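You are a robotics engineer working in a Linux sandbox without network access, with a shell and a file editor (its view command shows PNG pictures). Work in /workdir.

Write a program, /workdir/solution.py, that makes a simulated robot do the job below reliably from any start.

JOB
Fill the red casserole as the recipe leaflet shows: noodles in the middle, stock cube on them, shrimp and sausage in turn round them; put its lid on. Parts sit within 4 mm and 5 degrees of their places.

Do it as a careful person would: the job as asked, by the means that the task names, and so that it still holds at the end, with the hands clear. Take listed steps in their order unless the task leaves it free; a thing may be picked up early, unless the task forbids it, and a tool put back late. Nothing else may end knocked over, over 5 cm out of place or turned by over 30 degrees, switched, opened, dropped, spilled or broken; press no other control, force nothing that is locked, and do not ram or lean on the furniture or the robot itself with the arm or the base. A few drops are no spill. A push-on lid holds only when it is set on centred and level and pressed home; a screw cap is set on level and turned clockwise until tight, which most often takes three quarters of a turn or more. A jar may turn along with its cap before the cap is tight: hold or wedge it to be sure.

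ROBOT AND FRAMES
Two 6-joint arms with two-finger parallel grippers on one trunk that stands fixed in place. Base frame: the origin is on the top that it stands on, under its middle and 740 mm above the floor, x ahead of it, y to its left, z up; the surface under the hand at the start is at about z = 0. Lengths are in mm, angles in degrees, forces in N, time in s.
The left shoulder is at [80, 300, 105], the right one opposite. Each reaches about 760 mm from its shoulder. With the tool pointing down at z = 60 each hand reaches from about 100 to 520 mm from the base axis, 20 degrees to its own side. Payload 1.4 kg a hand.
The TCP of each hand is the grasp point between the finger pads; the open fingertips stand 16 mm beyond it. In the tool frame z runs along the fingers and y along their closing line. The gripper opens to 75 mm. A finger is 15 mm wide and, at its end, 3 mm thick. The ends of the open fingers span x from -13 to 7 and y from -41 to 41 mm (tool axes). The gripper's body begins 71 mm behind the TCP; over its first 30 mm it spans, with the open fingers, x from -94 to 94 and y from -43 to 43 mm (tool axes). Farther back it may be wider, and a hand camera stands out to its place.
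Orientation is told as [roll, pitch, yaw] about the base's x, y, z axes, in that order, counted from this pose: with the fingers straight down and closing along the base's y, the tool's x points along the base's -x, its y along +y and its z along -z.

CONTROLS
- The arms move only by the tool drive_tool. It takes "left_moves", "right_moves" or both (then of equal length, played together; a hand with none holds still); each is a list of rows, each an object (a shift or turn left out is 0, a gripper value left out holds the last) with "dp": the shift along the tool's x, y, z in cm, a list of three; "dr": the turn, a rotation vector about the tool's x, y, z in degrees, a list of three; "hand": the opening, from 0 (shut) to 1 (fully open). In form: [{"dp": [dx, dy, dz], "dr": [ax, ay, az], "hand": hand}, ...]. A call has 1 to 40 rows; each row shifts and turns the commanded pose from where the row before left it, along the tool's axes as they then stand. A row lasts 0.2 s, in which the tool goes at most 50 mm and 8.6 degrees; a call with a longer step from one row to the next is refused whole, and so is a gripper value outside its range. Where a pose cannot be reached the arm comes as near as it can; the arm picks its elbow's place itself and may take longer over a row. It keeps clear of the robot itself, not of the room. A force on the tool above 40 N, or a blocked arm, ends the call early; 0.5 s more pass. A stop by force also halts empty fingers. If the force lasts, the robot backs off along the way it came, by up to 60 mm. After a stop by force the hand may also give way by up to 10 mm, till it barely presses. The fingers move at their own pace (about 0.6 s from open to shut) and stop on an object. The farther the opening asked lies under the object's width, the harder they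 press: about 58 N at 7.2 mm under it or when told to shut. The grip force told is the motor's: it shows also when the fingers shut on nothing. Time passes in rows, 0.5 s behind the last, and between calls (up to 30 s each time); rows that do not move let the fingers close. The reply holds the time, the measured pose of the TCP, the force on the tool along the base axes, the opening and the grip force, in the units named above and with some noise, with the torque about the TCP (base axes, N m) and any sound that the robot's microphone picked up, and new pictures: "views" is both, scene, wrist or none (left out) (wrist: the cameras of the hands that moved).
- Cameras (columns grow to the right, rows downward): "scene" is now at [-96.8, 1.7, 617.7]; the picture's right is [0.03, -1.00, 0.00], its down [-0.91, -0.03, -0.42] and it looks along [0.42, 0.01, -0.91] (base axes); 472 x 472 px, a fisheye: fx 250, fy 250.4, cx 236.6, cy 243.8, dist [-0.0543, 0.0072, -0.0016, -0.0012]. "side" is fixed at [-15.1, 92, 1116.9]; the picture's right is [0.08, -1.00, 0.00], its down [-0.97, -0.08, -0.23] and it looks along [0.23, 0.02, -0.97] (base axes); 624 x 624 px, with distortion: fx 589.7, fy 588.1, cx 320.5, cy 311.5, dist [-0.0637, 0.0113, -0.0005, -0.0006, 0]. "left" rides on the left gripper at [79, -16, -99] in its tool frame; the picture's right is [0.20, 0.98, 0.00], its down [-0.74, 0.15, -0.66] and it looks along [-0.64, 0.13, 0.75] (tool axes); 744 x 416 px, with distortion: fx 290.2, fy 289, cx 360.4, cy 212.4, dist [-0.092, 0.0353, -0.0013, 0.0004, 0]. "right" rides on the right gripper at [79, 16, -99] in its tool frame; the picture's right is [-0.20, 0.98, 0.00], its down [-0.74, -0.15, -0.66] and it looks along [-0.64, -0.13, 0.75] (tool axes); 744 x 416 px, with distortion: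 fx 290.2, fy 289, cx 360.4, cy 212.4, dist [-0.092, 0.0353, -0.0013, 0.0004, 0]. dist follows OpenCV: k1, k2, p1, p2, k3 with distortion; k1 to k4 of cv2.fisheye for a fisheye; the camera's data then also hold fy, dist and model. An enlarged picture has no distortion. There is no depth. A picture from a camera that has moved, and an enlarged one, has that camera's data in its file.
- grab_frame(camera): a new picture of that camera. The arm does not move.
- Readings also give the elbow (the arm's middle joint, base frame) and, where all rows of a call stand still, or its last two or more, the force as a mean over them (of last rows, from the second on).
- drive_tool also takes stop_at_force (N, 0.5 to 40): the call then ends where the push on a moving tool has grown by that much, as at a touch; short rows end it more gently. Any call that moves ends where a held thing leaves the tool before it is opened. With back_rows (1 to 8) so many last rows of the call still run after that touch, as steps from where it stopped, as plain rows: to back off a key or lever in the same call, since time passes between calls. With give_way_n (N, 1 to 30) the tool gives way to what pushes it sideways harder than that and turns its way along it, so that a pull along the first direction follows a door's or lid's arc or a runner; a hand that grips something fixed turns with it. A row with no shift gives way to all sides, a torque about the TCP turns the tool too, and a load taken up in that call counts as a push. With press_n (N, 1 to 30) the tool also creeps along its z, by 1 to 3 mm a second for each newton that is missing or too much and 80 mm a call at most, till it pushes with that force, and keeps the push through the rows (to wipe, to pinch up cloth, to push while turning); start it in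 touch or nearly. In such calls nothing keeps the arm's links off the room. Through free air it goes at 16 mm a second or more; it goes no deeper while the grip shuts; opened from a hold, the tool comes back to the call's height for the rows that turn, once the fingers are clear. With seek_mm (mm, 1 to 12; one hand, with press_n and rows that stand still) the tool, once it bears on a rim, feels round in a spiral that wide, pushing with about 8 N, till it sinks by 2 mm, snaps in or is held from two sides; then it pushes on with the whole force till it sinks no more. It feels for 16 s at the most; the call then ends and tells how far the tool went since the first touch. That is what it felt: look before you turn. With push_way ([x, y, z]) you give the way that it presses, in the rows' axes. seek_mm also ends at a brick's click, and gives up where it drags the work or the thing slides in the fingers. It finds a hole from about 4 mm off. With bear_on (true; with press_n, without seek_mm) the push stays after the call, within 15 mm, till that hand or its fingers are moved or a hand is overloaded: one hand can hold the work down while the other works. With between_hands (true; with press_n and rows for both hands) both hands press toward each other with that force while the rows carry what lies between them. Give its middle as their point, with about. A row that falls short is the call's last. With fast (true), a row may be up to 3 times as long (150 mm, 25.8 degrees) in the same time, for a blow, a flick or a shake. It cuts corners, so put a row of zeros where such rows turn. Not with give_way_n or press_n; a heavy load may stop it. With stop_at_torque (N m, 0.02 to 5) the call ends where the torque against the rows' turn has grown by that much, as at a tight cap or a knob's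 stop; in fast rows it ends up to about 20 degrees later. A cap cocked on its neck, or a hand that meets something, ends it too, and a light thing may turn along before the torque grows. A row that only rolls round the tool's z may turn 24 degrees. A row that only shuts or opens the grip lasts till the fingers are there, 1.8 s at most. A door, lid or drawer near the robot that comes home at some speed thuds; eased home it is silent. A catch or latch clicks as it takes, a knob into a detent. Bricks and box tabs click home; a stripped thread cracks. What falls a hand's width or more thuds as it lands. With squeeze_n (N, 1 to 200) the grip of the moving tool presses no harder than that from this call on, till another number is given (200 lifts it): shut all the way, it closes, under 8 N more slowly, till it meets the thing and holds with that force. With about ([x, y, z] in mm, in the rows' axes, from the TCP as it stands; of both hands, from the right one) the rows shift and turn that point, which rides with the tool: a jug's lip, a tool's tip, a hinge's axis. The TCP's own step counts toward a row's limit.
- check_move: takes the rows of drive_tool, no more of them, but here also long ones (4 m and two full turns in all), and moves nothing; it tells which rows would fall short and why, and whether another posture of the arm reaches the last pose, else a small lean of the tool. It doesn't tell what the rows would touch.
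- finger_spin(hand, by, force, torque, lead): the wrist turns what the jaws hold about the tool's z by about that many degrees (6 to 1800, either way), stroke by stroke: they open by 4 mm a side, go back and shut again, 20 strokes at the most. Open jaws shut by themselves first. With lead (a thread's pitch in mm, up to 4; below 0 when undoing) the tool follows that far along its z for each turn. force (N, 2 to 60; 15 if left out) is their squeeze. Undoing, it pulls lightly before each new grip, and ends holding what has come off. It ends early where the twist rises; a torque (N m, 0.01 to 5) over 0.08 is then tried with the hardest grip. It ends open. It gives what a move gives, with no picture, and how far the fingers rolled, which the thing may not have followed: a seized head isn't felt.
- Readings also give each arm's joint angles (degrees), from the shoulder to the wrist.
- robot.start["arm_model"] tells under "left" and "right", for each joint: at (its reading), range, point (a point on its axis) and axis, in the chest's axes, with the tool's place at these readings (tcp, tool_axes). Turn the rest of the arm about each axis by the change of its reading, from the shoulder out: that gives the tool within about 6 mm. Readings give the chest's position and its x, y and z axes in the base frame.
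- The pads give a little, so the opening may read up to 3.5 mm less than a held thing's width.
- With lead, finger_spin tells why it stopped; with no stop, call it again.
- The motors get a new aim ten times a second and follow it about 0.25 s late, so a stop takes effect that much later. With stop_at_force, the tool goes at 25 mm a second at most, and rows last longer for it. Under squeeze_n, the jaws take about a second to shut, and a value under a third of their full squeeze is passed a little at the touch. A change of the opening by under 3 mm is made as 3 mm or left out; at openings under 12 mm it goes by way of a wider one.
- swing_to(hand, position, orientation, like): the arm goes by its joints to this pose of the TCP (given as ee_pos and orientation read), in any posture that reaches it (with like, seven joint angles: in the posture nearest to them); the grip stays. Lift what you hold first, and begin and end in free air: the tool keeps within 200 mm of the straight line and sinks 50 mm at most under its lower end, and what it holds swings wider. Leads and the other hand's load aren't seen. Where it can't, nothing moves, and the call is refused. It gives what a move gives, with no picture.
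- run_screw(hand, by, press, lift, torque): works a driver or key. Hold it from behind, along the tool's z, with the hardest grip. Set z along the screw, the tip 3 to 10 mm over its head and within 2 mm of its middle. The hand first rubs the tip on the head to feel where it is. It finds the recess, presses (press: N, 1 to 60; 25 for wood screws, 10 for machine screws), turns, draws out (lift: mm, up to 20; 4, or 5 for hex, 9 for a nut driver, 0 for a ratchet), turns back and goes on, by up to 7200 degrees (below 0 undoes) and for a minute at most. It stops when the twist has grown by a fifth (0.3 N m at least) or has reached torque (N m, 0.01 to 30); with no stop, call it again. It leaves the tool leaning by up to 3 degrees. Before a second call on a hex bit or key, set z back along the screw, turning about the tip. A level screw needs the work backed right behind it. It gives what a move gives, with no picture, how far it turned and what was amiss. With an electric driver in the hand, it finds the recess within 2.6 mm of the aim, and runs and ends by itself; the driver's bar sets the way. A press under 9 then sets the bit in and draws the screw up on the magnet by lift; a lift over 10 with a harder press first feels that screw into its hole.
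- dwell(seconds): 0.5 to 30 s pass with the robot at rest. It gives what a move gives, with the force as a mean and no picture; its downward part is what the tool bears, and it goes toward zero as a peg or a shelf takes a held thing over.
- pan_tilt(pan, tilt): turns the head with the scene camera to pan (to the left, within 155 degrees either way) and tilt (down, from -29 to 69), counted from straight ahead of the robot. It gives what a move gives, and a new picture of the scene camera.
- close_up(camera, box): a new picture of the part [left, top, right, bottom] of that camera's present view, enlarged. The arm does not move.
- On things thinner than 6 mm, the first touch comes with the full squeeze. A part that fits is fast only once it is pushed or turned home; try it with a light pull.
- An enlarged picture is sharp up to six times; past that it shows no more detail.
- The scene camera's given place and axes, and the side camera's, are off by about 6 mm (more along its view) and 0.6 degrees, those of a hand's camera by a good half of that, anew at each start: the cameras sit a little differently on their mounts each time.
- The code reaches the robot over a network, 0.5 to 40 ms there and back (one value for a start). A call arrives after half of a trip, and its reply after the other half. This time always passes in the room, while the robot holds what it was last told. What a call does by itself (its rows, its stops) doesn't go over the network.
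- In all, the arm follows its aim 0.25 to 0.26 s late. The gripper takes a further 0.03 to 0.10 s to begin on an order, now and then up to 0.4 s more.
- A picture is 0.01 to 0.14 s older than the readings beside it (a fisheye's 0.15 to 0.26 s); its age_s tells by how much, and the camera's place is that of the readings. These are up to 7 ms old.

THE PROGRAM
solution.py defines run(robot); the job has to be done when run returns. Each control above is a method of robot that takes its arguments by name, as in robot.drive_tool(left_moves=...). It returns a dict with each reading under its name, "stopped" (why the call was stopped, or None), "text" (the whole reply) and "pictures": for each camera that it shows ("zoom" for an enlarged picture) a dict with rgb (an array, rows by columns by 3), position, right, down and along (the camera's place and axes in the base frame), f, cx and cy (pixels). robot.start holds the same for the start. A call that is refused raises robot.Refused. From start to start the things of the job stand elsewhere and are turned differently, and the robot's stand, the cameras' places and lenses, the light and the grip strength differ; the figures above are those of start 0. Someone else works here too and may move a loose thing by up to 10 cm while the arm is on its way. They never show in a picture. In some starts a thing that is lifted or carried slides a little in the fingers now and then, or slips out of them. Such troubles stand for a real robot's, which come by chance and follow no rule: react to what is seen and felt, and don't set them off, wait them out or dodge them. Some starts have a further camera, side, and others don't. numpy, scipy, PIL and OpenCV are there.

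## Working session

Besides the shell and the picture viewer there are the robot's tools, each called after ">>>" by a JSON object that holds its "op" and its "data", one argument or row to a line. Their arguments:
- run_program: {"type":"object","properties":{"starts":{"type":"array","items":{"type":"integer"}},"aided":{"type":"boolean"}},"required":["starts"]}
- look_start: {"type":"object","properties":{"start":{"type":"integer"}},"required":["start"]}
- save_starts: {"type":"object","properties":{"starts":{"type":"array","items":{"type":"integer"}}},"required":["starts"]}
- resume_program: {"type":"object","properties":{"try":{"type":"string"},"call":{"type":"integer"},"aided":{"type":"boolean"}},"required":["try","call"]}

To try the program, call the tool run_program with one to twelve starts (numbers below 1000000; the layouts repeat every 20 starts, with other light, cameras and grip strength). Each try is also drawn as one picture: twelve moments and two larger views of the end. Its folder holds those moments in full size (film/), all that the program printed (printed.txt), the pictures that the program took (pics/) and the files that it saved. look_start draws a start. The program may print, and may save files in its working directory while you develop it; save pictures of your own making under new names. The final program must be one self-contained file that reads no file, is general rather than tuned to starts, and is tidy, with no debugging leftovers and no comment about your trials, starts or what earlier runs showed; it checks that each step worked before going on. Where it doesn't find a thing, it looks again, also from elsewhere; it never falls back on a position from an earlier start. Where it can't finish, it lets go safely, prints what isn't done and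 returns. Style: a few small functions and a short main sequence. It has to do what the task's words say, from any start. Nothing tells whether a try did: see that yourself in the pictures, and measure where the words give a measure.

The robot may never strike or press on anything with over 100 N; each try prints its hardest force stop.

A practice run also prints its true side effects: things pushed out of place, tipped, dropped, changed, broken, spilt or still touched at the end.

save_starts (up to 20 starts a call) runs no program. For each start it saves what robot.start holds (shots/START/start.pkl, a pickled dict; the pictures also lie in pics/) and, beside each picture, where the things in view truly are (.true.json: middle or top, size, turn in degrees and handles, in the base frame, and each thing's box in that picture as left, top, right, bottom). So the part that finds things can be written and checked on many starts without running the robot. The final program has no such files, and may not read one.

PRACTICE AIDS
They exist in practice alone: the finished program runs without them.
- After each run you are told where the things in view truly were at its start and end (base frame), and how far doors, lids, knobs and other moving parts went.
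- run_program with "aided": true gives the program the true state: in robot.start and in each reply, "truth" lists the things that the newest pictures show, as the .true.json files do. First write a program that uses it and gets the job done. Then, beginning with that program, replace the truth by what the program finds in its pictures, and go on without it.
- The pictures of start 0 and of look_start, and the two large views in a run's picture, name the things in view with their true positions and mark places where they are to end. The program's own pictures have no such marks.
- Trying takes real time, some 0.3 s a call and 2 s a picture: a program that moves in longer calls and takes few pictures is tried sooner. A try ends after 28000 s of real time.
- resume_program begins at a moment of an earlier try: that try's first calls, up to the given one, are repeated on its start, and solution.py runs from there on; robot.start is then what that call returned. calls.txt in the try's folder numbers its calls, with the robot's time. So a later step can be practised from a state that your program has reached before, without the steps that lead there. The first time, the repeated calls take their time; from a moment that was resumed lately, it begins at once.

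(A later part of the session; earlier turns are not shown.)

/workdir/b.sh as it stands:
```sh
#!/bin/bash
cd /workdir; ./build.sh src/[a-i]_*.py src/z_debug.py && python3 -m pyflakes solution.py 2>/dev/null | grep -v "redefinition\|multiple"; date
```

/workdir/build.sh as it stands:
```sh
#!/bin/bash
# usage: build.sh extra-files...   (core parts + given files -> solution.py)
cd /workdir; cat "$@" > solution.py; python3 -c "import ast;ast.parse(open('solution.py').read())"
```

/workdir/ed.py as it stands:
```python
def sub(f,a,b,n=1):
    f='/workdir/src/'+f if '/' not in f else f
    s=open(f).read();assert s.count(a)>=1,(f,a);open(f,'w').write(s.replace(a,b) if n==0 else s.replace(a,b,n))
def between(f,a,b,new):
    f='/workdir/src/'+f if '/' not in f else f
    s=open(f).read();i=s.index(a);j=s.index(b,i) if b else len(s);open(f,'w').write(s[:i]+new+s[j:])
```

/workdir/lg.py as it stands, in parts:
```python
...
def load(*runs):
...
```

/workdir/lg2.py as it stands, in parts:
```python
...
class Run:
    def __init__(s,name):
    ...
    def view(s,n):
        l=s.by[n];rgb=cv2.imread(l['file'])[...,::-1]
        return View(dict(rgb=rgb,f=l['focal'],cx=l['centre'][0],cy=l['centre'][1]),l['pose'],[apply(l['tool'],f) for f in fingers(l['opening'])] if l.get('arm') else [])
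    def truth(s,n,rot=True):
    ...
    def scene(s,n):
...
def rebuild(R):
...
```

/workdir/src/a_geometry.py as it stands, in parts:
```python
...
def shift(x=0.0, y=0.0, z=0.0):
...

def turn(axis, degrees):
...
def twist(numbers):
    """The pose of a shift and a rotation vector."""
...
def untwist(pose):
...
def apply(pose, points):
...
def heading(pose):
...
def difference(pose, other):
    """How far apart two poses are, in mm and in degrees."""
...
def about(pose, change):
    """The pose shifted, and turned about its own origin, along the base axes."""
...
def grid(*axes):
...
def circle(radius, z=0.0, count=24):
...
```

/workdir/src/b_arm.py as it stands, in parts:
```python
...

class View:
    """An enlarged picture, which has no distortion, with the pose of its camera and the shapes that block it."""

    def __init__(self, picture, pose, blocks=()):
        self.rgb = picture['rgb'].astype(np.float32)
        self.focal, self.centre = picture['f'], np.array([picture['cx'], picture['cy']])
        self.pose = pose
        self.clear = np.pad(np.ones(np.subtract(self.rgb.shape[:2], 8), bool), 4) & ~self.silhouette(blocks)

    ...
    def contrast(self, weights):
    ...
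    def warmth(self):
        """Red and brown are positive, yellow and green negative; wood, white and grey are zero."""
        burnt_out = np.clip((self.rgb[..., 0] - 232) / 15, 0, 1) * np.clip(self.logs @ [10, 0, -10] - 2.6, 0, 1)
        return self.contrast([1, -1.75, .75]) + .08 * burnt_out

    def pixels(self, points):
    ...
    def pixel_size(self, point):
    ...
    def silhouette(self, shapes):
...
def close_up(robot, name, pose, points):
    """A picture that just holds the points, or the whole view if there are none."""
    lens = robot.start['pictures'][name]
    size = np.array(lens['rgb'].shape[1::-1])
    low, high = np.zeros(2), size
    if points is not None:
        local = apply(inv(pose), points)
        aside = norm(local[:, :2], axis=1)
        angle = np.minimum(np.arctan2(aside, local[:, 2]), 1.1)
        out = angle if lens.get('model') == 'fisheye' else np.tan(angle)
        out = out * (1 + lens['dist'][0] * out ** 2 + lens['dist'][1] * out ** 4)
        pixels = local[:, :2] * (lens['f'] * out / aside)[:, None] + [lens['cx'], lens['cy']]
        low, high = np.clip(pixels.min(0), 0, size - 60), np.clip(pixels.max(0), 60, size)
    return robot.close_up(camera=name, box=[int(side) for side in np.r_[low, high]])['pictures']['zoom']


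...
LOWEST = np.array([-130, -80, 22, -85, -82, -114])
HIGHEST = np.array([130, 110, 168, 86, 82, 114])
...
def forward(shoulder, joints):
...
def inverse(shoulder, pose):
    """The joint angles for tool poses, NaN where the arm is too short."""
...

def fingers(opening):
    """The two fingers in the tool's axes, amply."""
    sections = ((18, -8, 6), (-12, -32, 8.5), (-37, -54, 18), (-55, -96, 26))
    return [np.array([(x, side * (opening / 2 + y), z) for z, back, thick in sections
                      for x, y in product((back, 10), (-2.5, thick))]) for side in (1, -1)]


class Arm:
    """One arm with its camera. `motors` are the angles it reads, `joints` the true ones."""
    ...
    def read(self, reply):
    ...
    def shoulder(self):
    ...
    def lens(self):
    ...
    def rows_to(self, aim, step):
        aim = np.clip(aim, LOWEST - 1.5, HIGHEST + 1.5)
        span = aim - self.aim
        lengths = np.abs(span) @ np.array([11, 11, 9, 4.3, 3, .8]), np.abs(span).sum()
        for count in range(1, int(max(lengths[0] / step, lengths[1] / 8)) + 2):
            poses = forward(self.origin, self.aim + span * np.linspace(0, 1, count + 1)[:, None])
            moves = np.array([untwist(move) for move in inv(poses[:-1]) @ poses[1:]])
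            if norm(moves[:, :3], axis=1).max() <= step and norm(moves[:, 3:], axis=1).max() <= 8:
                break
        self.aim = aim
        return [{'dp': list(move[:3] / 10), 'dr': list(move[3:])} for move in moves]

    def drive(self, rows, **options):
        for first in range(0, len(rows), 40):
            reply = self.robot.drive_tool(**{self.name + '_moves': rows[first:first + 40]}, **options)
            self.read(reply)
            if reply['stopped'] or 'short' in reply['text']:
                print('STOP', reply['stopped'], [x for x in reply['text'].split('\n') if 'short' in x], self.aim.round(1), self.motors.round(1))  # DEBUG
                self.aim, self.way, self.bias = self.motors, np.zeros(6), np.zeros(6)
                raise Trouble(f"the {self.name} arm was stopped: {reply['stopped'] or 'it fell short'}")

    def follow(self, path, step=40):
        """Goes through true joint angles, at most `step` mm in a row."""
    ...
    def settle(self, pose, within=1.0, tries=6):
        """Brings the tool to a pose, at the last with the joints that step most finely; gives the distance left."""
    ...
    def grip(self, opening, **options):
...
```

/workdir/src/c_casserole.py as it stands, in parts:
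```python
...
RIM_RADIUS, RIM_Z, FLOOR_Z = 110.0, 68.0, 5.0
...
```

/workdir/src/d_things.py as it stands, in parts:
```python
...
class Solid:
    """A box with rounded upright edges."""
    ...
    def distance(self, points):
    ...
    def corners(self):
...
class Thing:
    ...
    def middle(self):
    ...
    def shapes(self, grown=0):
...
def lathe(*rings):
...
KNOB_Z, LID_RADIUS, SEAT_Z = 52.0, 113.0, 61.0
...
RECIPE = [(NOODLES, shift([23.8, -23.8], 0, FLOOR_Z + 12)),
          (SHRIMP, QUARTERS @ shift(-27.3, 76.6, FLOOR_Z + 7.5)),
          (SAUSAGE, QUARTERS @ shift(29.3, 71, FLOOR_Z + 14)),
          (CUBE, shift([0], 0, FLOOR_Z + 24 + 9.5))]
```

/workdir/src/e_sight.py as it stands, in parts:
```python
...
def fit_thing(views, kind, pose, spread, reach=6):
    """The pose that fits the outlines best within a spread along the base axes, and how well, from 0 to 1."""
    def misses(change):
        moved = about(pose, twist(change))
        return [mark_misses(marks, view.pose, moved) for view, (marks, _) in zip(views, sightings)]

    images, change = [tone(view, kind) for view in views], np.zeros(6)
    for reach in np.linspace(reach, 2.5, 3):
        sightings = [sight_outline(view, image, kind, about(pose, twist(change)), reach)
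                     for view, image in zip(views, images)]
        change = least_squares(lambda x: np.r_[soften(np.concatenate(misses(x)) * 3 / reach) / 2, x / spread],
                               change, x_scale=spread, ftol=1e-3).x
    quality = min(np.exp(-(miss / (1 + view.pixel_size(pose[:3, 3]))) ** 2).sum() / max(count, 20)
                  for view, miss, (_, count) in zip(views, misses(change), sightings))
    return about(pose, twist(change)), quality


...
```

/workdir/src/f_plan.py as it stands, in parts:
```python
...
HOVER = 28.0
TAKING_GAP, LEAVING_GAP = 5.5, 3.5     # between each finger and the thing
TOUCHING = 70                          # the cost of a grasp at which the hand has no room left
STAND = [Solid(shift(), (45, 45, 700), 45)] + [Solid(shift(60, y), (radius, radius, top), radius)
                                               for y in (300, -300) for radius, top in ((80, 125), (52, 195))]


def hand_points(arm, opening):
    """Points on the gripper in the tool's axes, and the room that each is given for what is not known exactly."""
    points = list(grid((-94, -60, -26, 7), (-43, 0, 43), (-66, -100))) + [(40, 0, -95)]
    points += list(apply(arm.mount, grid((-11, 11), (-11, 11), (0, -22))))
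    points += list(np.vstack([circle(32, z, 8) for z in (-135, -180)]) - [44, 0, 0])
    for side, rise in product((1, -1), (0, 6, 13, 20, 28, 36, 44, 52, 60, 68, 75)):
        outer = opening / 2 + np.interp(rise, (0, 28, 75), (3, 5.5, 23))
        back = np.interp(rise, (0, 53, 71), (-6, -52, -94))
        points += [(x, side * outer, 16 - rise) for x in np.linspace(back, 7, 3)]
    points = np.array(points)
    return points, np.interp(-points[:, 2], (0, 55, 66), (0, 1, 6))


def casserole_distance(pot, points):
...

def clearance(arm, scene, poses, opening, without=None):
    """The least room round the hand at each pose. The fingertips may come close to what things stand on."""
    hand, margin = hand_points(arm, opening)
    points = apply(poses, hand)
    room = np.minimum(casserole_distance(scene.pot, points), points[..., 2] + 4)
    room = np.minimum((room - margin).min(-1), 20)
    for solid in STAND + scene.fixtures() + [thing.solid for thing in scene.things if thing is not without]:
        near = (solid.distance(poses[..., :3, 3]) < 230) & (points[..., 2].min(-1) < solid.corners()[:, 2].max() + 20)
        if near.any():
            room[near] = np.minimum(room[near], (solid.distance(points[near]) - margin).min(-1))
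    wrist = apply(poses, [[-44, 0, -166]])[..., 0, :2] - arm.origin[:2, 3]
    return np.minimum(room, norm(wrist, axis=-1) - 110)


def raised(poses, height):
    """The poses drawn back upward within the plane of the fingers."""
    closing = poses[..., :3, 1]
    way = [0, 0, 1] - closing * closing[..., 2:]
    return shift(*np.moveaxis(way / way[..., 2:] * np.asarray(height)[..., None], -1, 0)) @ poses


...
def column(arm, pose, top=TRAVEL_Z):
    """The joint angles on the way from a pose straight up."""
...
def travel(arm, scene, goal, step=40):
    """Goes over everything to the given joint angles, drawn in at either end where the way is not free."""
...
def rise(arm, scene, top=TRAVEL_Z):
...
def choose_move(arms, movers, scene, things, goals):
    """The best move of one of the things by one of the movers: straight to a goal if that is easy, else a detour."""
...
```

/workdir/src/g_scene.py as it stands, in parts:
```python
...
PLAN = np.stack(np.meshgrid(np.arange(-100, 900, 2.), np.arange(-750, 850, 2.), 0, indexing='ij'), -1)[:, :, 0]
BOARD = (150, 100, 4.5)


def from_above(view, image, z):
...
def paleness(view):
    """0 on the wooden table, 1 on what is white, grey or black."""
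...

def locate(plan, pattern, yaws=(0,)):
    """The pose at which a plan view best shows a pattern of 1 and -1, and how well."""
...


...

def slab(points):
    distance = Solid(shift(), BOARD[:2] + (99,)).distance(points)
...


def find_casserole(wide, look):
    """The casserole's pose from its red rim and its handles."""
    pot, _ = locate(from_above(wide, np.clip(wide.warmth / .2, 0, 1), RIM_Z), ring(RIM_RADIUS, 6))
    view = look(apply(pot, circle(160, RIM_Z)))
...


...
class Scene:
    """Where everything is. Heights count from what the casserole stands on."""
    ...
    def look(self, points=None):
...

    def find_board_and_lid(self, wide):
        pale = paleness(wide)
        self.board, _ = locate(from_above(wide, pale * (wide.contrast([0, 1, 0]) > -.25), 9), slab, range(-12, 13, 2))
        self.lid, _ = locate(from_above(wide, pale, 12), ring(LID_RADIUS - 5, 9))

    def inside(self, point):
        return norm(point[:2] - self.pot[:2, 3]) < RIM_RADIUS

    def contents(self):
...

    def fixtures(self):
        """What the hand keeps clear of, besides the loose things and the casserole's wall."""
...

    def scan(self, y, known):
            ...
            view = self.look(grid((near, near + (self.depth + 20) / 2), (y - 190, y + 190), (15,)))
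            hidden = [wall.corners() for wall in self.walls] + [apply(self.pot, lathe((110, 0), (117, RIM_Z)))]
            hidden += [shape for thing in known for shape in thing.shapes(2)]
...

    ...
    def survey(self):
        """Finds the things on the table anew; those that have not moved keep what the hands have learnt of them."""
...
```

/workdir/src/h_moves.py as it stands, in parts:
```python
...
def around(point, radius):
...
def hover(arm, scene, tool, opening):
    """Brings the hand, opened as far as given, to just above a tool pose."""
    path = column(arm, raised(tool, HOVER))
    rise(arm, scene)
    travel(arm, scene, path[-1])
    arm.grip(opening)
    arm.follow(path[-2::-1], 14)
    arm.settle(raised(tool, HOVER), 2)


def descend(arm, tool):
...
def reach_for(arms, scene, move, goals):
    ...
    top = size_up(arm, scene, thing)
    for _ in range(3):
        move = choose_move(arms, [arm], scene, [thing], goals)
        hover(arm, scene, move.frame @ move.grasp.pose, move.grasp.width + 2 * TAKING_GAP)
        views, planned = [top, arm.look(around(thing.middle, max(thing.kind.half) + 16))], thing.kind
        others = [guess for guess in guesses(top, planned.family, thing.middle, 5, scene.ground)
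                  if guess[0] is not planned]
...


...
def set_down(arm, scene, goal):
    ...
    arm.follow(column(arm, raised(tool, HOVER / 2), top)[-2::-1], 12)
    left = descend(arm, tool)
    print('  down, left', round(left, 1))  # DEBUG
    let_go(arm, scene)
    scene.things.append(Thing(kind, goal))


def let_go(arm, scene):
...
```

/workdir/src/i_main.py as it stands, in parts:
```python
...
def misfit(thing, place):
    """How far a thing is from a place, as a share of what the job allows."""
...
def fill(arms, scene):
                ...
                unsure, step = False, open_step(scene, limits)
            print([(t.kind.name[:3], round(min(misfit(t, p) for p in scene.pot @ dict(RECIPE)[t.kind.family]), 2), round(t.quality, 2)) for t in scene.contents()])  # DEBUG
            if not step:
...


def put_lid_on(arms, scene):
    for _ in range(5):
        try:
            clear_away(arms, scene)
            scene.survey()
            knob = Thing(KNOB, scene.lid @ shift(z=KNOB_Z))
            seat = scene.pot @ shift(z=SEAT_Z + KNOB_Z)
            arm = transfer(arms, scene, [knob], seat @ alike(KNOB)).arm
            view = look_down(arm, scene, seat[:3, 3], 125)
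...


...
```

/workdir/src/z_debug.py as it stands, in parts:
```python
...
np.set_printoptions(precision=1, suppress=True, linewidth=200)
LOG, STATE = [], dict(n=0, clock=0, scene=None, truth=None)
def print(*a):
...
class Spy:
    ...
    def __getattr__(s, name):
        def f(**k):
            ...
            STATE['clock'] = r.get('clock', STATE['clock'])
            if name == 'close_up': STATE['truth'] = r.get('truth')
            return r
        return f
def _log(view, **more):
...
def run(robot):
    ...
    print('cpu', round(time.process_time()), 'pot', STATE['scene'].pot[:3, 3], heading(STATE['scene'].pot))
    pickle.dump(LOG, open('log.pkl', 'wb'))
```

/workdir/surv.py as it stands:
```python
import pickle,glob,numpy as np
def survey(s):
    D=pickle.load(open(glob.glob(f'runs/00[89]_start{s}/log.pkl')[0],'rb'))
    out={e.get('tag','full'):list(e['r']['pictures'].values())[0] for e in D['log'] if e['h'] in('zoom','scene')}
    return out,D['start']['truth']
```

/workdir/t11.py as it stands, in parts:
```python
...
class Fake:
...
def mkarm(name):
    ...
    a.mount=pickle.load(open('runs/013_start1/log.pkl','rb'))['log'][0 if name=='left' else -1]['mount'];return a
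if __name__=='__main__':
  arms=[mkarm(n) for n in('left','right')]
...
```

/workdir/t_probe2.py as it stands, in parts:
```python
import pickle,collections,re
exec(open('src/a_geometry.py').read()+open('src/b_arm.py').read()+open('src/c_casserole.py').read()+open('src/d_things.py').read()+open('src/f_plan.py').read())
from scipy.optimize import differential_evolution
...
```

View /workdir/v/a.png

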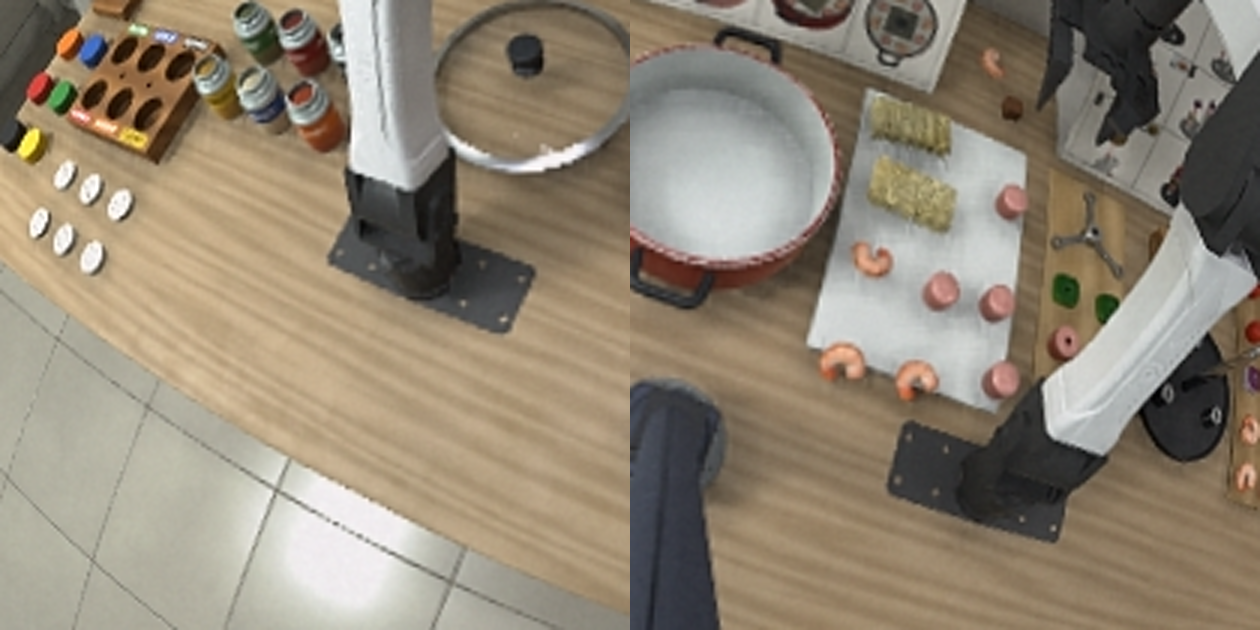

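```bash
cd /workdir && cat > x_self.py <<'EOF'
import pickle
def run(robot):
    arms=[Arm(robot,'left'),Arm(robot,'right')];out=[];rng=np.random.default_rng(1)
    for a in arms: a.follow([a.parked*[0,1,1,1,1,1],a.parked])
    for a,target,count in ((arms[1],(60,-300),420),(arms[0],(60,-300),160),(arms[1],(0,0),70)):
        a.follow([np.array([0,0,80,75,0,0.])]);a.follow([np.array([-60 if a.name=='left' else 30,0,80,75,0,0.])])
        here=forward(a.origin,a.aim);n=0
        while n<count:
            az=rng.uniform(-20,110) if target[1] else rng.uniform(-90,10)
            z=rng.uniform(10,150);R=turn('z',rng.uniform(0,360))@turn('y',180+rng.uniform(-47,30))@turn('x',rng.uniform(-12,12))
            r=np.arange(250,50,-5.)[:39]
            P=shift(target[0]+r*np.cos(np.radians(az)),target[1]+r*np.sin(np.radians(az)),z)@R
            q=inverse(a.origin,P);ok=np.nan_to_num(np.minimum(q-LOWEST,HIGHEST-q).min(-1),nan=-9)>0
            k=len(r) if ok.all() else ok.argmin()
            if k<24 or difference(here,P[0])[1]>150: continue
            P=np.concatenate([here[None],P[:k]])
            rows=[{'dp':list(m[:3]/10),'dr':list(m[3:])} for m in (untwist(x) for x in inv(P[:-1])@P[1:])]
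            try: t=robot.check_move(**{a.name+'_moves':rows})['text']
            except robot.Refused as e: t='REFUSED '+str(e)
            out.append(dict(arm=a.name,target=target,P=P[1:],text=t,other=arms[arms.index(a)-1].aim));n+=1
        a.follow([np.array([0,0,80,75,0,0.]),a.parked])
    pickle.dump(out,open('log.pkl','wb'));print(out[0]['text']);print(out[1]['text'])
EOF
./build.sh src/a_geometry.py src/b_arm.py x_self.py
```

```text
(no output)
```

>>> {"op": "run_program", "data": {
  "starts": [1],
  "aided": true
}}

```text
start 1: the program ran to its end; ended at 37 s after 661 calls; force stops 0; side effects: none; picture: runs/018_start1/film.png
truly, at the start (base frame, mm): red casserole middle [262.0, 102.0, 34.0], turned -92.0 degrees; boiled shrimp middle [123.0, -67.0, 16.0], turned -131.0 degrees; smoked sausage chunk middle [114.0, -202.0, 23.0], turned -20.0 degrees; boiled shrimp middle [150.0, -149.0, 16.0], turned 8.0 degrees; smoked sausage chunk middle [210.0, -220.0, 23.0], turned -42.0 degrees; boiled shrimp middle [214.0, -86.0, 16.0], turned 88.0 degrees; smoked sausage chunk middle [442.0, -235.0, 14.0], turned 156.0 degrees; boiled shrimp middle [210.0, -147.0, 16.0], turned -95.0 degrees; smoked sausage chunk middle [308.0, -213.0, 23.0], turned -177.0 degrees; half noodle block middle [293.0, -116.0, 21.0], turned -5.0 degrees; half noodle block middle [375.0, -118.0, 21.0], turned 1.0 degrees; stock cube middle [482.0, -177.0, 10.0], turned 177.0 degrees; casserole lid middle [307.0, 358.0, 29.0], turned -92.0 degrees; three-armed spreader middle [369.0, -335.0, 14.0], turned -90.0 degrees; green pepper square middle [277.0, -304.0, 11.0], turned -90.0 degrees; steel skewer middle [383.0, -457.0, 70.0], turned -90.0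 degrees
truly, at the end (base frame, mm): red casserole middle [262.0, 102.0, 34.0], turned -92.0 degrees; boiled shrimp middle [123.0, -67.0, 16.0], turned -131.0 degrees; smoked sausage chunk middle [114.0, -202.0, 23.0], turned -20.0 degrees; boiled shrimp middle [150.0, -149.0, 16.0], turned 8.0 degrees; smoked sausage chunk middle [210.0, -220.0, 23.0], turned -42.0 degrees; boiled shrimp middle [214.0, -86.0, 16.0], turned 88.0 degrees; smoked sausage chunk middle [442.0, -235.0, 14.0], turned 156.0 degrees; boiled shrimp middle [210.0, -147.0, 16.0], turned -95.0 degrees; smoked sausage chunk middle [308.0, -213.0, 23.0], turned -177.0 degrees; half noodle block middle [293.0, -116.0, 21.0], turned -5.0 degrees; half noodle block middle [375.0, -118.0, 21.0], turned 1.0 degrees; stock cube middle [482.0, -177.0, 10.0], turned 177.0 degrees; casserole lid middle [307.0, 358.0, 29.0], turned -92.0 degrees; steel skewer middle [383.0, -457.0, 70.0], turned -90.0 degrees; pepper jar middle [231.0, 525.0, 40.0], turned -65.0 degrees; steel skewer middle [382.0, -502.0, 70.0], turned -90.0 degrees
right hand would fall short: row 3, 4, 5, 6, 7, 8, 9, 10, 11, 12, 13, 14, 15, 16, 17, 18, 19, 20, 21, 22, 23, 24, 25, 26, 27, 28, 29, 30, 31, 32, 33, 34, 35, 36, 37, 38, 39 (row 3: the arm would meet the robot's body; short by 6.0 mm and 0.0 degrees; no clear posture reaches the last pose from here)
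right hand would fall short: row 10, 11, 12, 13, 14, 15, 16, 17, 18, 19, 20, 21, 22, 23, 24, 25, 26, 27, 28, 29, 30, 31, 32, 33, 34, 35, 36, 37 (row 10: the arm would meet the robot's body; short by 7.0 mm and 0.0 degrees; no clear posture reaches the last pose from here)
```

```bash
cd /workdir; cat > t22.py <<'EOF'
from t11 import *
import re,collections
D=pickle.load(open('runs/018_start1/log.pkl','rb'))
print(collections.Counter(re.sub(r'[\d.]+','#',re.sub(r'row [\d, ]+\(','(',d['text']))[:110] for d in D).most_common(8))
B=[]
for d in D:
    m=re.search(r"\(row (\d+): the arm would meet the robot's body; short by ([\d.]+)",d['text'])
    if m and int(m[1])>1:
        k=int(m[1])-1;P=d['P'][k].copy();way=(d['P'][0]-d['P'][1])[:3,3]/5;P[:3,3]+=way*min(float(m[2]),10);B.append((d['arm'],d['target'],P))
pickle.dump(B,open('bound.pkl','wb'))
if __name__=='__main__':
  for name,target in (('right',(60,-300)),('left',(60,-300)),('right',(0,0))):
    a=mkarm(name);pts,m=hand_points(a,75);rows=[]
    for n,t,P in B:
        if n==name and t==target:
            W=apply(P,pts);d=np.min([s.distance(W) for s in STAND],0);i=d.argmin();rows.append(np.r_[d[i],pts[i],norm(W[i,:2]-target),W[i,2],np.degrees(np.arctan2(W[i,1]-target[1],W[i,0]-target[0]))])
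    rows=np.array(rows);print(name,target,len(rows),np.percentile(rows[:,0],[0,5,25,50,75,95,100]))
    print(rows[np.argsort(-rows[:,0])][::max(1,len(rows)//22)].round())
EOF
python3 t22.py
```

```text
[("right hand would fall short: (row #: the arm would meet the robot's body; short by # mm and # degrees; no clea", 403), ('every row is in reach', 93), ("left hand would fall short: (row #: the arm would meet the robot's body; short by # mm and # degrees; no clear", 87), ('left hand would fall short: (row #: the arm would meet the other arm; short by # mm and # degrees; no clear po', 57), ("right hand would fall short: (row #: the arm would meet the robot's body; short by # mm and # degrees; another", 8), ("left hand would fall short: (row #: the arm would meet the robot's body; short by # mm and # degrees; another ", 2)]
right (60, -300) 291 [-36.3 -23.4 -13.5  -9.8  -6.1   9.2  32.3]
[[  32.  -44.   60.  -59.  112.   70.   54.]
 [  10.   84.   29.  -94.   79.  135.   51.]
 [   5.   98.   32. -110.   57.  153.   26.]
 [   0.  102.   11. -110.   52.  172.   -2.]
 [  -3.   84.   29.  -94.   77.  118.   59.]
 [  -5.   84.   29.  -94.   75.  118.    6.]
 [  -7.   84.   29.  -94.   18.  188.  120.]
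 [  -7.  -44.   60.  -59.   73.   89.   13.]
 [  -8.  -37.  -46.  -20.   72.  110.   60.]
 [  -9.  -15.  -46.  -20.   71.  116.   83.]
 [  -9.  -23.  -42.   -4.   69.  116.   15.]
 [ -10.   84.   29.  -94.   63.  115.   53.]
 [ -11.    7.  -49.  -28.   69.  114.   -5.]
 [ -11.  -31.  -55.  -44.   69.  111.  -23.]
 [ -11.    7.  -60.  -59.   69.  102.  -11.]
 [ -12.    7.   42.   -4.   68.  110.   38.]
 [ -13.    7.  -49.  -28.   67.  110.   16.]
 [ -14.    7.  -60.  -59.   66.  109.  -43.]
 [ -15.  102.   11. -110.   65.   70.   67.]
 [ -17.    7.  -42.   -4.   63.  102.  -29.]
 [ -18.  102.   11. -110.   62.   51.   34.]
 [ -23.   98.   32. -110.   29.  157.   13.]
 [ -29.  -44.  -60.  -59.   51.   41.  -16.]]
left (60, -300) 32 [-40.2 -35.9  -8.    1.9  11.4  26.8  30.5]
[[  31.    7.  -40.   16.  111.   64.   90.]
 [  27.  -68.   55.  -44.  107.  126.   51.]
 [  27.   -6.  -40.   16.  107.   66.   94.]
 [  19.    7.  -60.  -59.   99.  125.   79.]
 [  14.   99.  -32. -108.  273.   56.   92.]
 [  13.  -44.  -60.  -59.   93.  114.   62.]
 [  12.  -68.  -55.  -44.   89.  133.   62.]
 [  12.  -68.   55.  -44.   90.  132.   34.]
 [  11.  -94.   60.  -59.   91.   67.   81.]
 [  11.  -68.   55.  -44.   91.  127.   83.]
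 [  10.   -6.   40.   16.   90.   51.   60.]
 [   9.    7.  -60.  -59.   89.   55.   38.]
 [   8.    7.  -60.  -59.   88.   60.   62.]
 [   7.  -94.  -60.  -59.   87.  107.   42.]
 [   7.  -31.  -55.  -44.   87.  127.   53.]
 [   3.    7.  -60.  -59.   83.   60.   44.]
 [   0.    7.  -40.   16.   80.   57.   55.]
 [  -1.  103.  -10. -108.  263.  112.   99.]
 [  -2.  -94.    0.  -66.   78.   81.   68.]
 [  -3.   89.   -7.  -91.   49.  177.   39.]
 [  -4.  -94.   60.  -59.   76.  105.   95.]
 [  -5.  -94.  -60.  -59.   75.   83.   89.]
 [  -6.   -6.   40.   16.   74.   29.   38.]
 [  -7.  -94.  -60.  -59.   73.  105.   89.]
 [ -12.  -68.  -55.  -44.   68.  113.   79.]
 [ -16.  -94.  -60.  -59.   62.  109.   71.]
 [ -17.  -37.  -46.  -20.   63.  102.   47.]
 [ -21.    7.  -60.  -59.   59.   92.   72.]
 [ -25.  -51.  -52.  -36.  286.  181.  101.]
 [ -35.   40.    0.  -95.  300.  203.  100.]
 [ -37.   68.  -26. -106.  314.  177.  102.]
 [ -40.  -21.  -23. -180.  301.  275.  101.]]
right (0, 0) 44 [-43.1 -41.7 -37.1 -28.3 -13.6   3.2   8.2]
[[   8.    7.   60.  -59.   53.   79.  -10.]
 [   4.    7.   60.  -59.   49.  108.   -9.]
 [  -5.  -44.   60.  -59.   40.  140.  -24.]
 [  -8.  -68.   55.  -44.   37.   81.   -1.]
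 [ -11.  -22.   52.  -36.   34.  115.   -8.]
 [ -13.    7.   60.  -59.   32.   95.  -14.]
 [ -14.    7.   60.  -59.   31.  127.  -67.]
 [ -15.    7.   60.  -59.   30.  100.  -31.]
 [ -18.  -94.   60.  -59.   27.  112.  -21.]
 [ -19.  -44.   60.  -59.   26.  127.  -45.]
 [ -26.  -44.   60.  -59.   19.  220.  -21.]
 [ -29.    7.   60.  -59.   16.  143.  -43.]
 [ -30.    7.   58.  -52.   15.  194.  -98.]
 [ -31.   98.   32. -110.   14.  132.  -88.]
 [ -32.   98.   32. -110.   13.  193.  -15.]
 [ -34.  -94.   43. -100.   11.  247.   52.]
 [ -37.  -94.   43.  -66.    8.  210. -125.]
 [ -38.   72.    5. -108.    7.  209.   33.]
 [ -39.   81.   29. -125.    6.  200.  -53.]
 [ -39.  -94.   43.  -66.    6.  212.  -89.]
 [ -40.  -94.   43.  -66.    5.  171. -105.]
 [ -42.  -87.   58.  -52.    3.  177. -111.]]
```

```bash
cd /workdir && python3 - <<'EOF'
from ed import *
# --- white balance
sub('b_arm.py','''    def __init__(self, picture, pose, blocks=()):
        self.rgb = picture['rgb'].astype(np.float32)
''','''    def __init__(self, picture, pose, blocks=()):
        self.rgb, self.neutral = picture['rgb'].astype(np.float32), picture['neutral']
''')
sub('b_arm.py','''        return self.contrast([1, -1.75, .75]) + .08 * burnt_out
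''','''        image = self.logs @ WARM
        return image - np.clip(np.median(image[::4, ::4]), self.neutral - .015, self.neutral + .015) + .08 * burnt_out
''')
sub('b_arm.py','''class View:''','''WARM = np.float32([1, -1.75, .75])


class View:''')
sub('b_arm.py','''    return robot.close_up(camera=name, box=[int(side) for side in np.r_[low, high]])['pictures']['zoom']
''','''    picture = robot.close_up(camera=name, box=[int(side) for side in np.r_[low, high]])['pictures']['zoom']
    lit = lens['rgb'][lens['rgb'].min(2) > 40]
    return {**picture, 'neutral': np.median(np.log(lit + 12.) @ WARM)}
''')
# --- controller's limits
sub('b_arm.py','''            moves = np.array([untwist(move) for move in inv(poses[:-1]) @ poses[1:]])
            if norm(moves[:, :3], axis=1).max() <= step and norm(moves[:, 3:], axis=1).max() <= 8:
                break
        self.aim = aim
        return [{'dp': list(move[:3] / 10), 'dr': list(move[3:])} for move in moves]
''','''            rows = rows_through(poses)
            if all(norm(row['dp']) <= step / 10 and norm(row['dr']) <= 8 for row in rows):
                break
        self.aim = aim
        return rows

    def allowed(self, path, opening):
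        """Whether the robot's own body leaves room for true joint angles, and for the aim's lead at the last."""
        leads = grid((.6, -.6), (1.3, -1.3), (1, -1))[:, [0, 1, 1, 1, 2, 2]]
        poses = forward(self.origin, np.vstack([self.aim, np.vstack([path, path[-1] + leads]) - self.flaws[2]]))
        rows = [{**row, 'hand': min(opening / 75, 1)} for row in rows_through(poses)]
        return 'would meet' not in self.robot.check_move(**{self.name + '_moves': rows})['text']

    def back_away(self):
        """Moves up and away from the nearest part of the robot's body."""
        pose = forward(self.origin, self.motors)
        away = min(pose[:2, 3] - [(0, 0), (60, 300), (60, -300)], key=norm)
        rows = rows_through(np.array([pose, shift(*25 * away / norm(away), 20) @ pose]))
        self.read(self.robot.drive_tool(**{self.name + '_moves': rows}))
        return inverse(self.origin, shift(*25 * away / norm(away), 20) @ pose)
''')
sub('b_arm.py','''                self.aim, self.way, self.bias = self.motors, np.zeros(6), np.zeros(6)
''','''                self.aim = self.back_away() if 'would meet' in reply['text'] else self.motors
                self.way, self.bias = np.zeros(6), np.zeros(6)
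''')
sub('b_arm.py','''def fingers(opening):''','''def rows_through(poses):
    return [{'dp': list(move[:3] / 10), 'dr': list(move[3:])} for move in map(untwist, inv(poses[:-1]) @ poses[1:])]


def fingers(opening):''')
# --- occlusion
sub('e_sight.py','''    quality = min(np.exp(-(miss / (1 + view.pixel_size(pose[:3, 3]))) ** 2).sum() / max(count, 20)
                  for view, miss, (_, count) in zip(views, misses(change), sightings))
    return about(pose, twist(change)), quality
''','''    qualities = [np.exp(-(miss / (1 + view.pixel_size(pose[:3, 3]))) ** 2).sum() / count
                 for view, miss, (_, count) in zip(views, misses(change), sightings) if count >= 20]
    return about(pose, twist(change)), min(qualities, default=0)
''')
sub('g_scene.py','''    def fixtures(self):''','''    def unhidden(self, view, thing):
        """The view without the parts in which other things or the casserole's wall may hide a thing."""
        blocks = [shape for other in self.things for shape in other.shapes(1.5)
                  if other is not thing and other.middle[2] + other.kind.half[2] > thing.middle[2]]
        if not self.inside(thing.middle):
            blocks.append(apply(self.pot, CASSEROLE))
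        elif not self.inside(view.pose[:3, 3]) and thing.middle[2] < RIM_Z:
            view.clear &= view.silhouette([apply(self.pot, circle(RIM_RADIUS - 5, RIM_Z))])
        view.clear &= ~view.silhouette(blocks)
        return view

    def fixtures(self):''')
sub('g_scene.py',"[apply(self.pot, lathe((110, 0), (117, RIM_Z)))]","[apply(self.pot, CASSEROLE)]")
sub('g_scene.py',"BOARD = (150, 100, 4.5)\n","BOARD = (150, 100, 4.5)\nCASSEROLE = lathe((108, 0), (115, RIM_Z))\n")
sub('h_moves.py','''        views, planned = [top, arm.look(around(thing.middle, max(thing.kind.half) + 16))], thing.kind
''','''        near = arm.look(around(thing.middle, max(thing.kind.half) + 16))
        views, planned = [scene.unhidden(view, thing) for view in (top, near)], thing.kind
''')
# --- lid finder
between('g_scene.py','def locate','def slab','''def locate(*looks, yaws=(0,)):
    """The pose at which some plan views best show their patterns of 1 and -1."""
    offsets = np.arange(-190, 191, 2)
    local = grid(offsets, offsets, [0]).reshape(len(offsets), -1, 3)
    options = []
    for yaw in yaws:
        scores = 0
        for plan, pattern in looks:
            template = np.float32(pattern(apply(turn('z', -yaw), local)))
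            template /= np.where(template > 0, (template > 0).sum(), (template < 0).sum())
            scores += cv2.filter2D(plan, -1, template, borderType=cv2.BORDER_CONSTANT)
        _, score, _, (column, row) = cv2.minMaxLoc(scores)
        options.append((score, shift(*PLAN[row, column]) @ turn('z', yaw)))
    return max(options, key=lambda option: option[0])[1]


def ring(radius, width):
    def pattern(points):
        inward = radius - norm(points, axis=-1)
        return 1. * (np.abs(inward) < width / 2) - ((inward > width) & (inward < width + 20))
    return pattern


def dot(points):
    radius = norm(points, axis=-1)
    return 1. * (radius < 13) - ((radius > 24) & (radius < 50))


''')
sub('g_scene.py',"pot, _ = locate(from_above(wide, np.clip(wide.warmth / .2, 0, 1), RIM_Z), ring(RIM_RADIUS, 6))","pot = locate((from_above(wide, np.clip(wide.warmth / .2, 0, 1), RIM_Z), ring(RIM_RADIUS, 6)))")
between('g_scene.py','    def find_board_and_lid','    def inside','''    def find_board_and_lid(self, wide):
        pale, dark = paleness(wide), np.clip(-wide.contrast([1, 0, 0]) / .6 - .3, 0, 1)
        self.board = locate((from_above(wide, pale * (dark < .15), 9), slab), yaws=range(-12, 13, 2))
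        self.lid = locate((from_above(wide, np.maximum(pale, np.minimum(2 * dark, 1)), 12), ring(LID_RADIUS - 5, 9)),
                          (from_above(wide, dark, KNOB_Z), dot))

''')
sub('/workdir/lg2.py',"return View(dict(rgb=rgb,","st=cv2.imread(f\"{s.dir}/pics/000_{l.get('arm') or 'scene'}.png\")[...,::-1];st=st[st.min(2)>40]\n        return View(dict(neutral=np.median(np.log(st+12.)@WARM),rgb=rgb,")
EOF
cat > t23.py <<'EOF'
from lg2 import *
from t11 import *
for s in range(20,40):
    S,T=survey(s);sc=Scene(Fake(S));g=lambda n:[t['centre'][:2] for t in T if n in t['name']]
    e=sc.pot[:2,3]-g('red cass')[0]
    print(s,'lid',sc.lid[:2,3]-g('lid')[0]-e,'board',sc.board[:2,3]-sc.pot[:2,3],heading(sc.board))
for n in('017_start1','017_start2'):
    R=Run(n);sc,w=rebuild(R);print(sc.lid[:2,3]-sc.pot[:2,3],sc.board[:2,3]-sc.pot[:2,3])
EOF
python3 t23.py
```

```text
20 lid [-6.1 -5. ] board [  -6.1 -234. ] 0.0
21 lid [-4.6 -5.9] board [   2.4 -249.9] -2.0
22 lid [ 0.7 -4.8] board [  -4.3 -241.8] 0.0
23 lid [-7.2 -4.7] board [  27.8 -231.7] 0.0
24 lid [-5.6 -4.5] board [   4.4 -241.5] 0.0
25 lid [-5.  -6.6] board [   2.  -234.6] 0.0
26 lid [-5.5 -3.1] board [   5.5 -238.1] 0.0
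27 lid [-1.  -5.9] board [  -4.  -227.9] 0.0
28 lid [-9.3 -6.2] board [   6.7 -242.2] 0.0
29 lid [-5.9 -6.1] board [   8.1 -245.1] 0.0
30 lid [-3.1 -2.8] board [  24.9 -240.8] 2.0
31 lid [-8.2 -4.5] board [  -0.2 -246.5] 0.0
32 lid [-6.  -5.1] board [  18.  -235.1] 0.0
33 lid [-5.9 -6.7] board [  -3.9 -231.7] 0.0
34 lid [-6.7 -3.2] board [  28.3 -238.2] 0.0
35 lid [-4.4 -4.3] board [ -12.4 -241.3] 4.0
36 lid [-2.4 -4.3] board [  41.6 -237.3] 0.0
37 lid [-3.8 -6. ] board [  17.2 -246. ] 0.0
38 lid [-2.8 -3.1] board [   9.2 -234.1] 0.0
39 lid [-6.6 -6.3] board [ -17.6 -238.3] 0.0
[ 44.  251.7] [   0.  -250.3]
[  8.3 247.7] [   2.3 -240.3]
```

```bash
cd /workdir && python3 - <<'EOF'
from ed import *
between('f_plan.py','def clearance','def raised','''def room_to(solids, poses, hand, margin):
    points = apply(poses, hand)
    room = np.full(points.shape[:-2], 20.)
    for solid in solids:
        near = (solid.distance(poses[..., :3, 3]) < 230) & (points[..., 2].min(-1) < solid.corners()[:, 2].max() + 20)
        if near.any():
            room[near] = np.minimum(room[near], (solid.distance(points[near]) - margin).min(-1))
    return room


def clearance(arm, scene, poses, opening, without=None):
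    """The least room round the hand at each pose. The fingertips may come close to what things stand on."""
    hand, margin = hand_points(arm, opening)
    points = apply(poses, hand)
    as_read = np.nan_to_num(forward(arm.origin, inverse(arm.shoulder, poses) - arm.flaws[2]))
    solids = scene.fixtures() + [thing.solid for thing in scene.things if thing is not without]
    wrist = apply(poses, [[-44, 0, -166]])[..., 0, :2] - arm.shoulder[:2, 3]
    return np.min([(np.minimum(casserole_distance(scene.pot, points), points[..., 2] + 4) - margin).min(-1),
                   room_to(solids, poses, hand, margin), room_to(STAND, as_read, hand, margin),
                   norm(wrist, axis=-1) - 110], axis=0)


''')
between('f_plan.py','STAND = [','def hand_points','''STAND = [Solid(shift(), (45, 45, 700), 45)] + [
    Solid(shift(60, y, z), (radius, radius, half), radius)
    for y in (300, -300) for radius, z, half in ((68, 25, 25), (80, 90, 40), (62, 175, 45))]


''')
sub('h_moves.py','''    """Brings the hand, opened as far as given, to just above a tool pose."""
    path = column(arm, raised(tool, HOVER))
    rise(arm, scene)
    travel(arm, scene, path[-1])
    arm.grip(opening)
    arm.follow(path[-2::-1], 14)
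    arm.settle(raised(tool, HOVER), 2)
''','''    """Brings the hand, opened as far as given, to just above a tool pose, unless the robot's body is in the way."""
    path = column(arm, raised(tool, HOVER))
    rise(arm, scene)
    travel(arm, scene, path[-1])
    if not arm.allowed(column(arm, tool)[::-2], opening):
        return False
    arm.grip(opening)
    arm.follow(path[-2::-1], 14)
    arm.settle(raised(tool, HOVER), 2)
    return True
''')
sub('h_moves.py','''    for _ in range(3):
        move = choose_move(arms, [arm], scene, [thing], goals)
        hover(arm, scene, move.frame @ move.grasp.pose, move.grasp.width + 2 * TAKING_GAP)
''','''    for _ in range(5):
        move = choose_move(arms, [arm], scene, [thing], goals)
        if not hover(arm, scene, move.frame @ move.grasp.pose, move.grasp.width + 2 * TAKING_GAP):
            print('  not allowed')  # DEBUG
            thing.failed.append(move.frame @ move.grasp.pose)
            continue
''')
sub('h_moves.py','''    left = descend(arm, tool)
    print('  down, left', round(left, 1))  # DEBUG
    let_go(arm, scene)
''','''    left = descend(arm, tool)
    print('  down, left', round(left, 1), untwist(inv(goal) @ inv(error) @ arm.pose @ load.hold).round(1))  # DEBUG
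    NOTE('down', arm, goal, error, load)  # DEBUG
    let_go(arm, scene)
''')
sub('i_main.py',"print([(t.kind.name[:3], round(min(misfit(t, p) for p in scene.pot @ dict(RECIPE)[t.kind.family]), 2), round(t.quality, 2)) for t in scene.contents()])  # DEBUG","print(' '.join(f'{t.kind.name[:2]}{min(misfit(t, p) for p in scene.pot @ dict(RECIPE)[t.kind.family]):.2f}' for t in scene.contents()))  # DEBUG")
sub('z_debug.py',"            if name == 'close_up': STATE['truth'] = r.get('truth')\n","            if name == 'close_up': STATE['truth'] = r.get('truth')\n            CALLS.append((STATE['n'], name, STATE['clock'], r.get('truth'), {x: r.get(x) for x in ('left_opening', 'right_opening', 'left_force', 'right_force')}))\n")
sub('z_debug.py',"LOG, STATE =","CALLS, NOTES = [], []\ndef NOTE(tag, arm, goal, error, load):\n    NOTES.append(dict(n=STATE['n'], tag=tag, arm=arm.name, tool=arm.pose, goal=goal, error=error, hold=load.hold, kind=load.thing.kind.name))\nLOG, STATE =")
sub('z_debug.py',"    pickle.dump(LOG, open('log.pkl', 'wb'))","    pickle.dump(LOG, open('log.pkl', 'wb')); pickle.dump((CALLS, NOTES), open('calls.pkl', 'wb'))")
EOF
(python3 t11.py 20 21 23 > o1.txt 2>&1 &) ; python3 t11.py 39 38 26; sleep 5; cat o1.txt; ./b.sh
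```

```text
39 noL5 noR25 shL18 shL18 shR19 shR35 saR11 saR14 saR69>64 saL13 saR88>0 saR27>64 saL14 stR13 lidl4 t14
38 noR6 noR22 shR18 shR19 shL19 shR47>0 shR22 saR12 saR13 saR27 saR26>64 saL12 stR13 lidl4 t8
26 noR6 noR19 shR18 shR18 shR39>0 shR21 shR40>0 shR22 saR11 saR11 saR14 saR14 stR22 lidl6 t14
20 noR7 noR55>0 noL18 shL18 shR20 shR21 shL31 saR11 saL11 saR12 saR26>64 saL14 stR34>64 stL13 lidl5 t15
21 noR5 noR19 shR18 shL19 shR24 shR39>0 shR21 saR11 saR11 saR13 saL16 stR15 lidl4 t12
23 noR6 noR19 shR18 shL33 shR41>0 shR21 shR53>0 shR21 saR11 saR11 saR12 saR35 stR14 lidl4 t13
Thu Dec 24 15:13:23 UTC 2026
```

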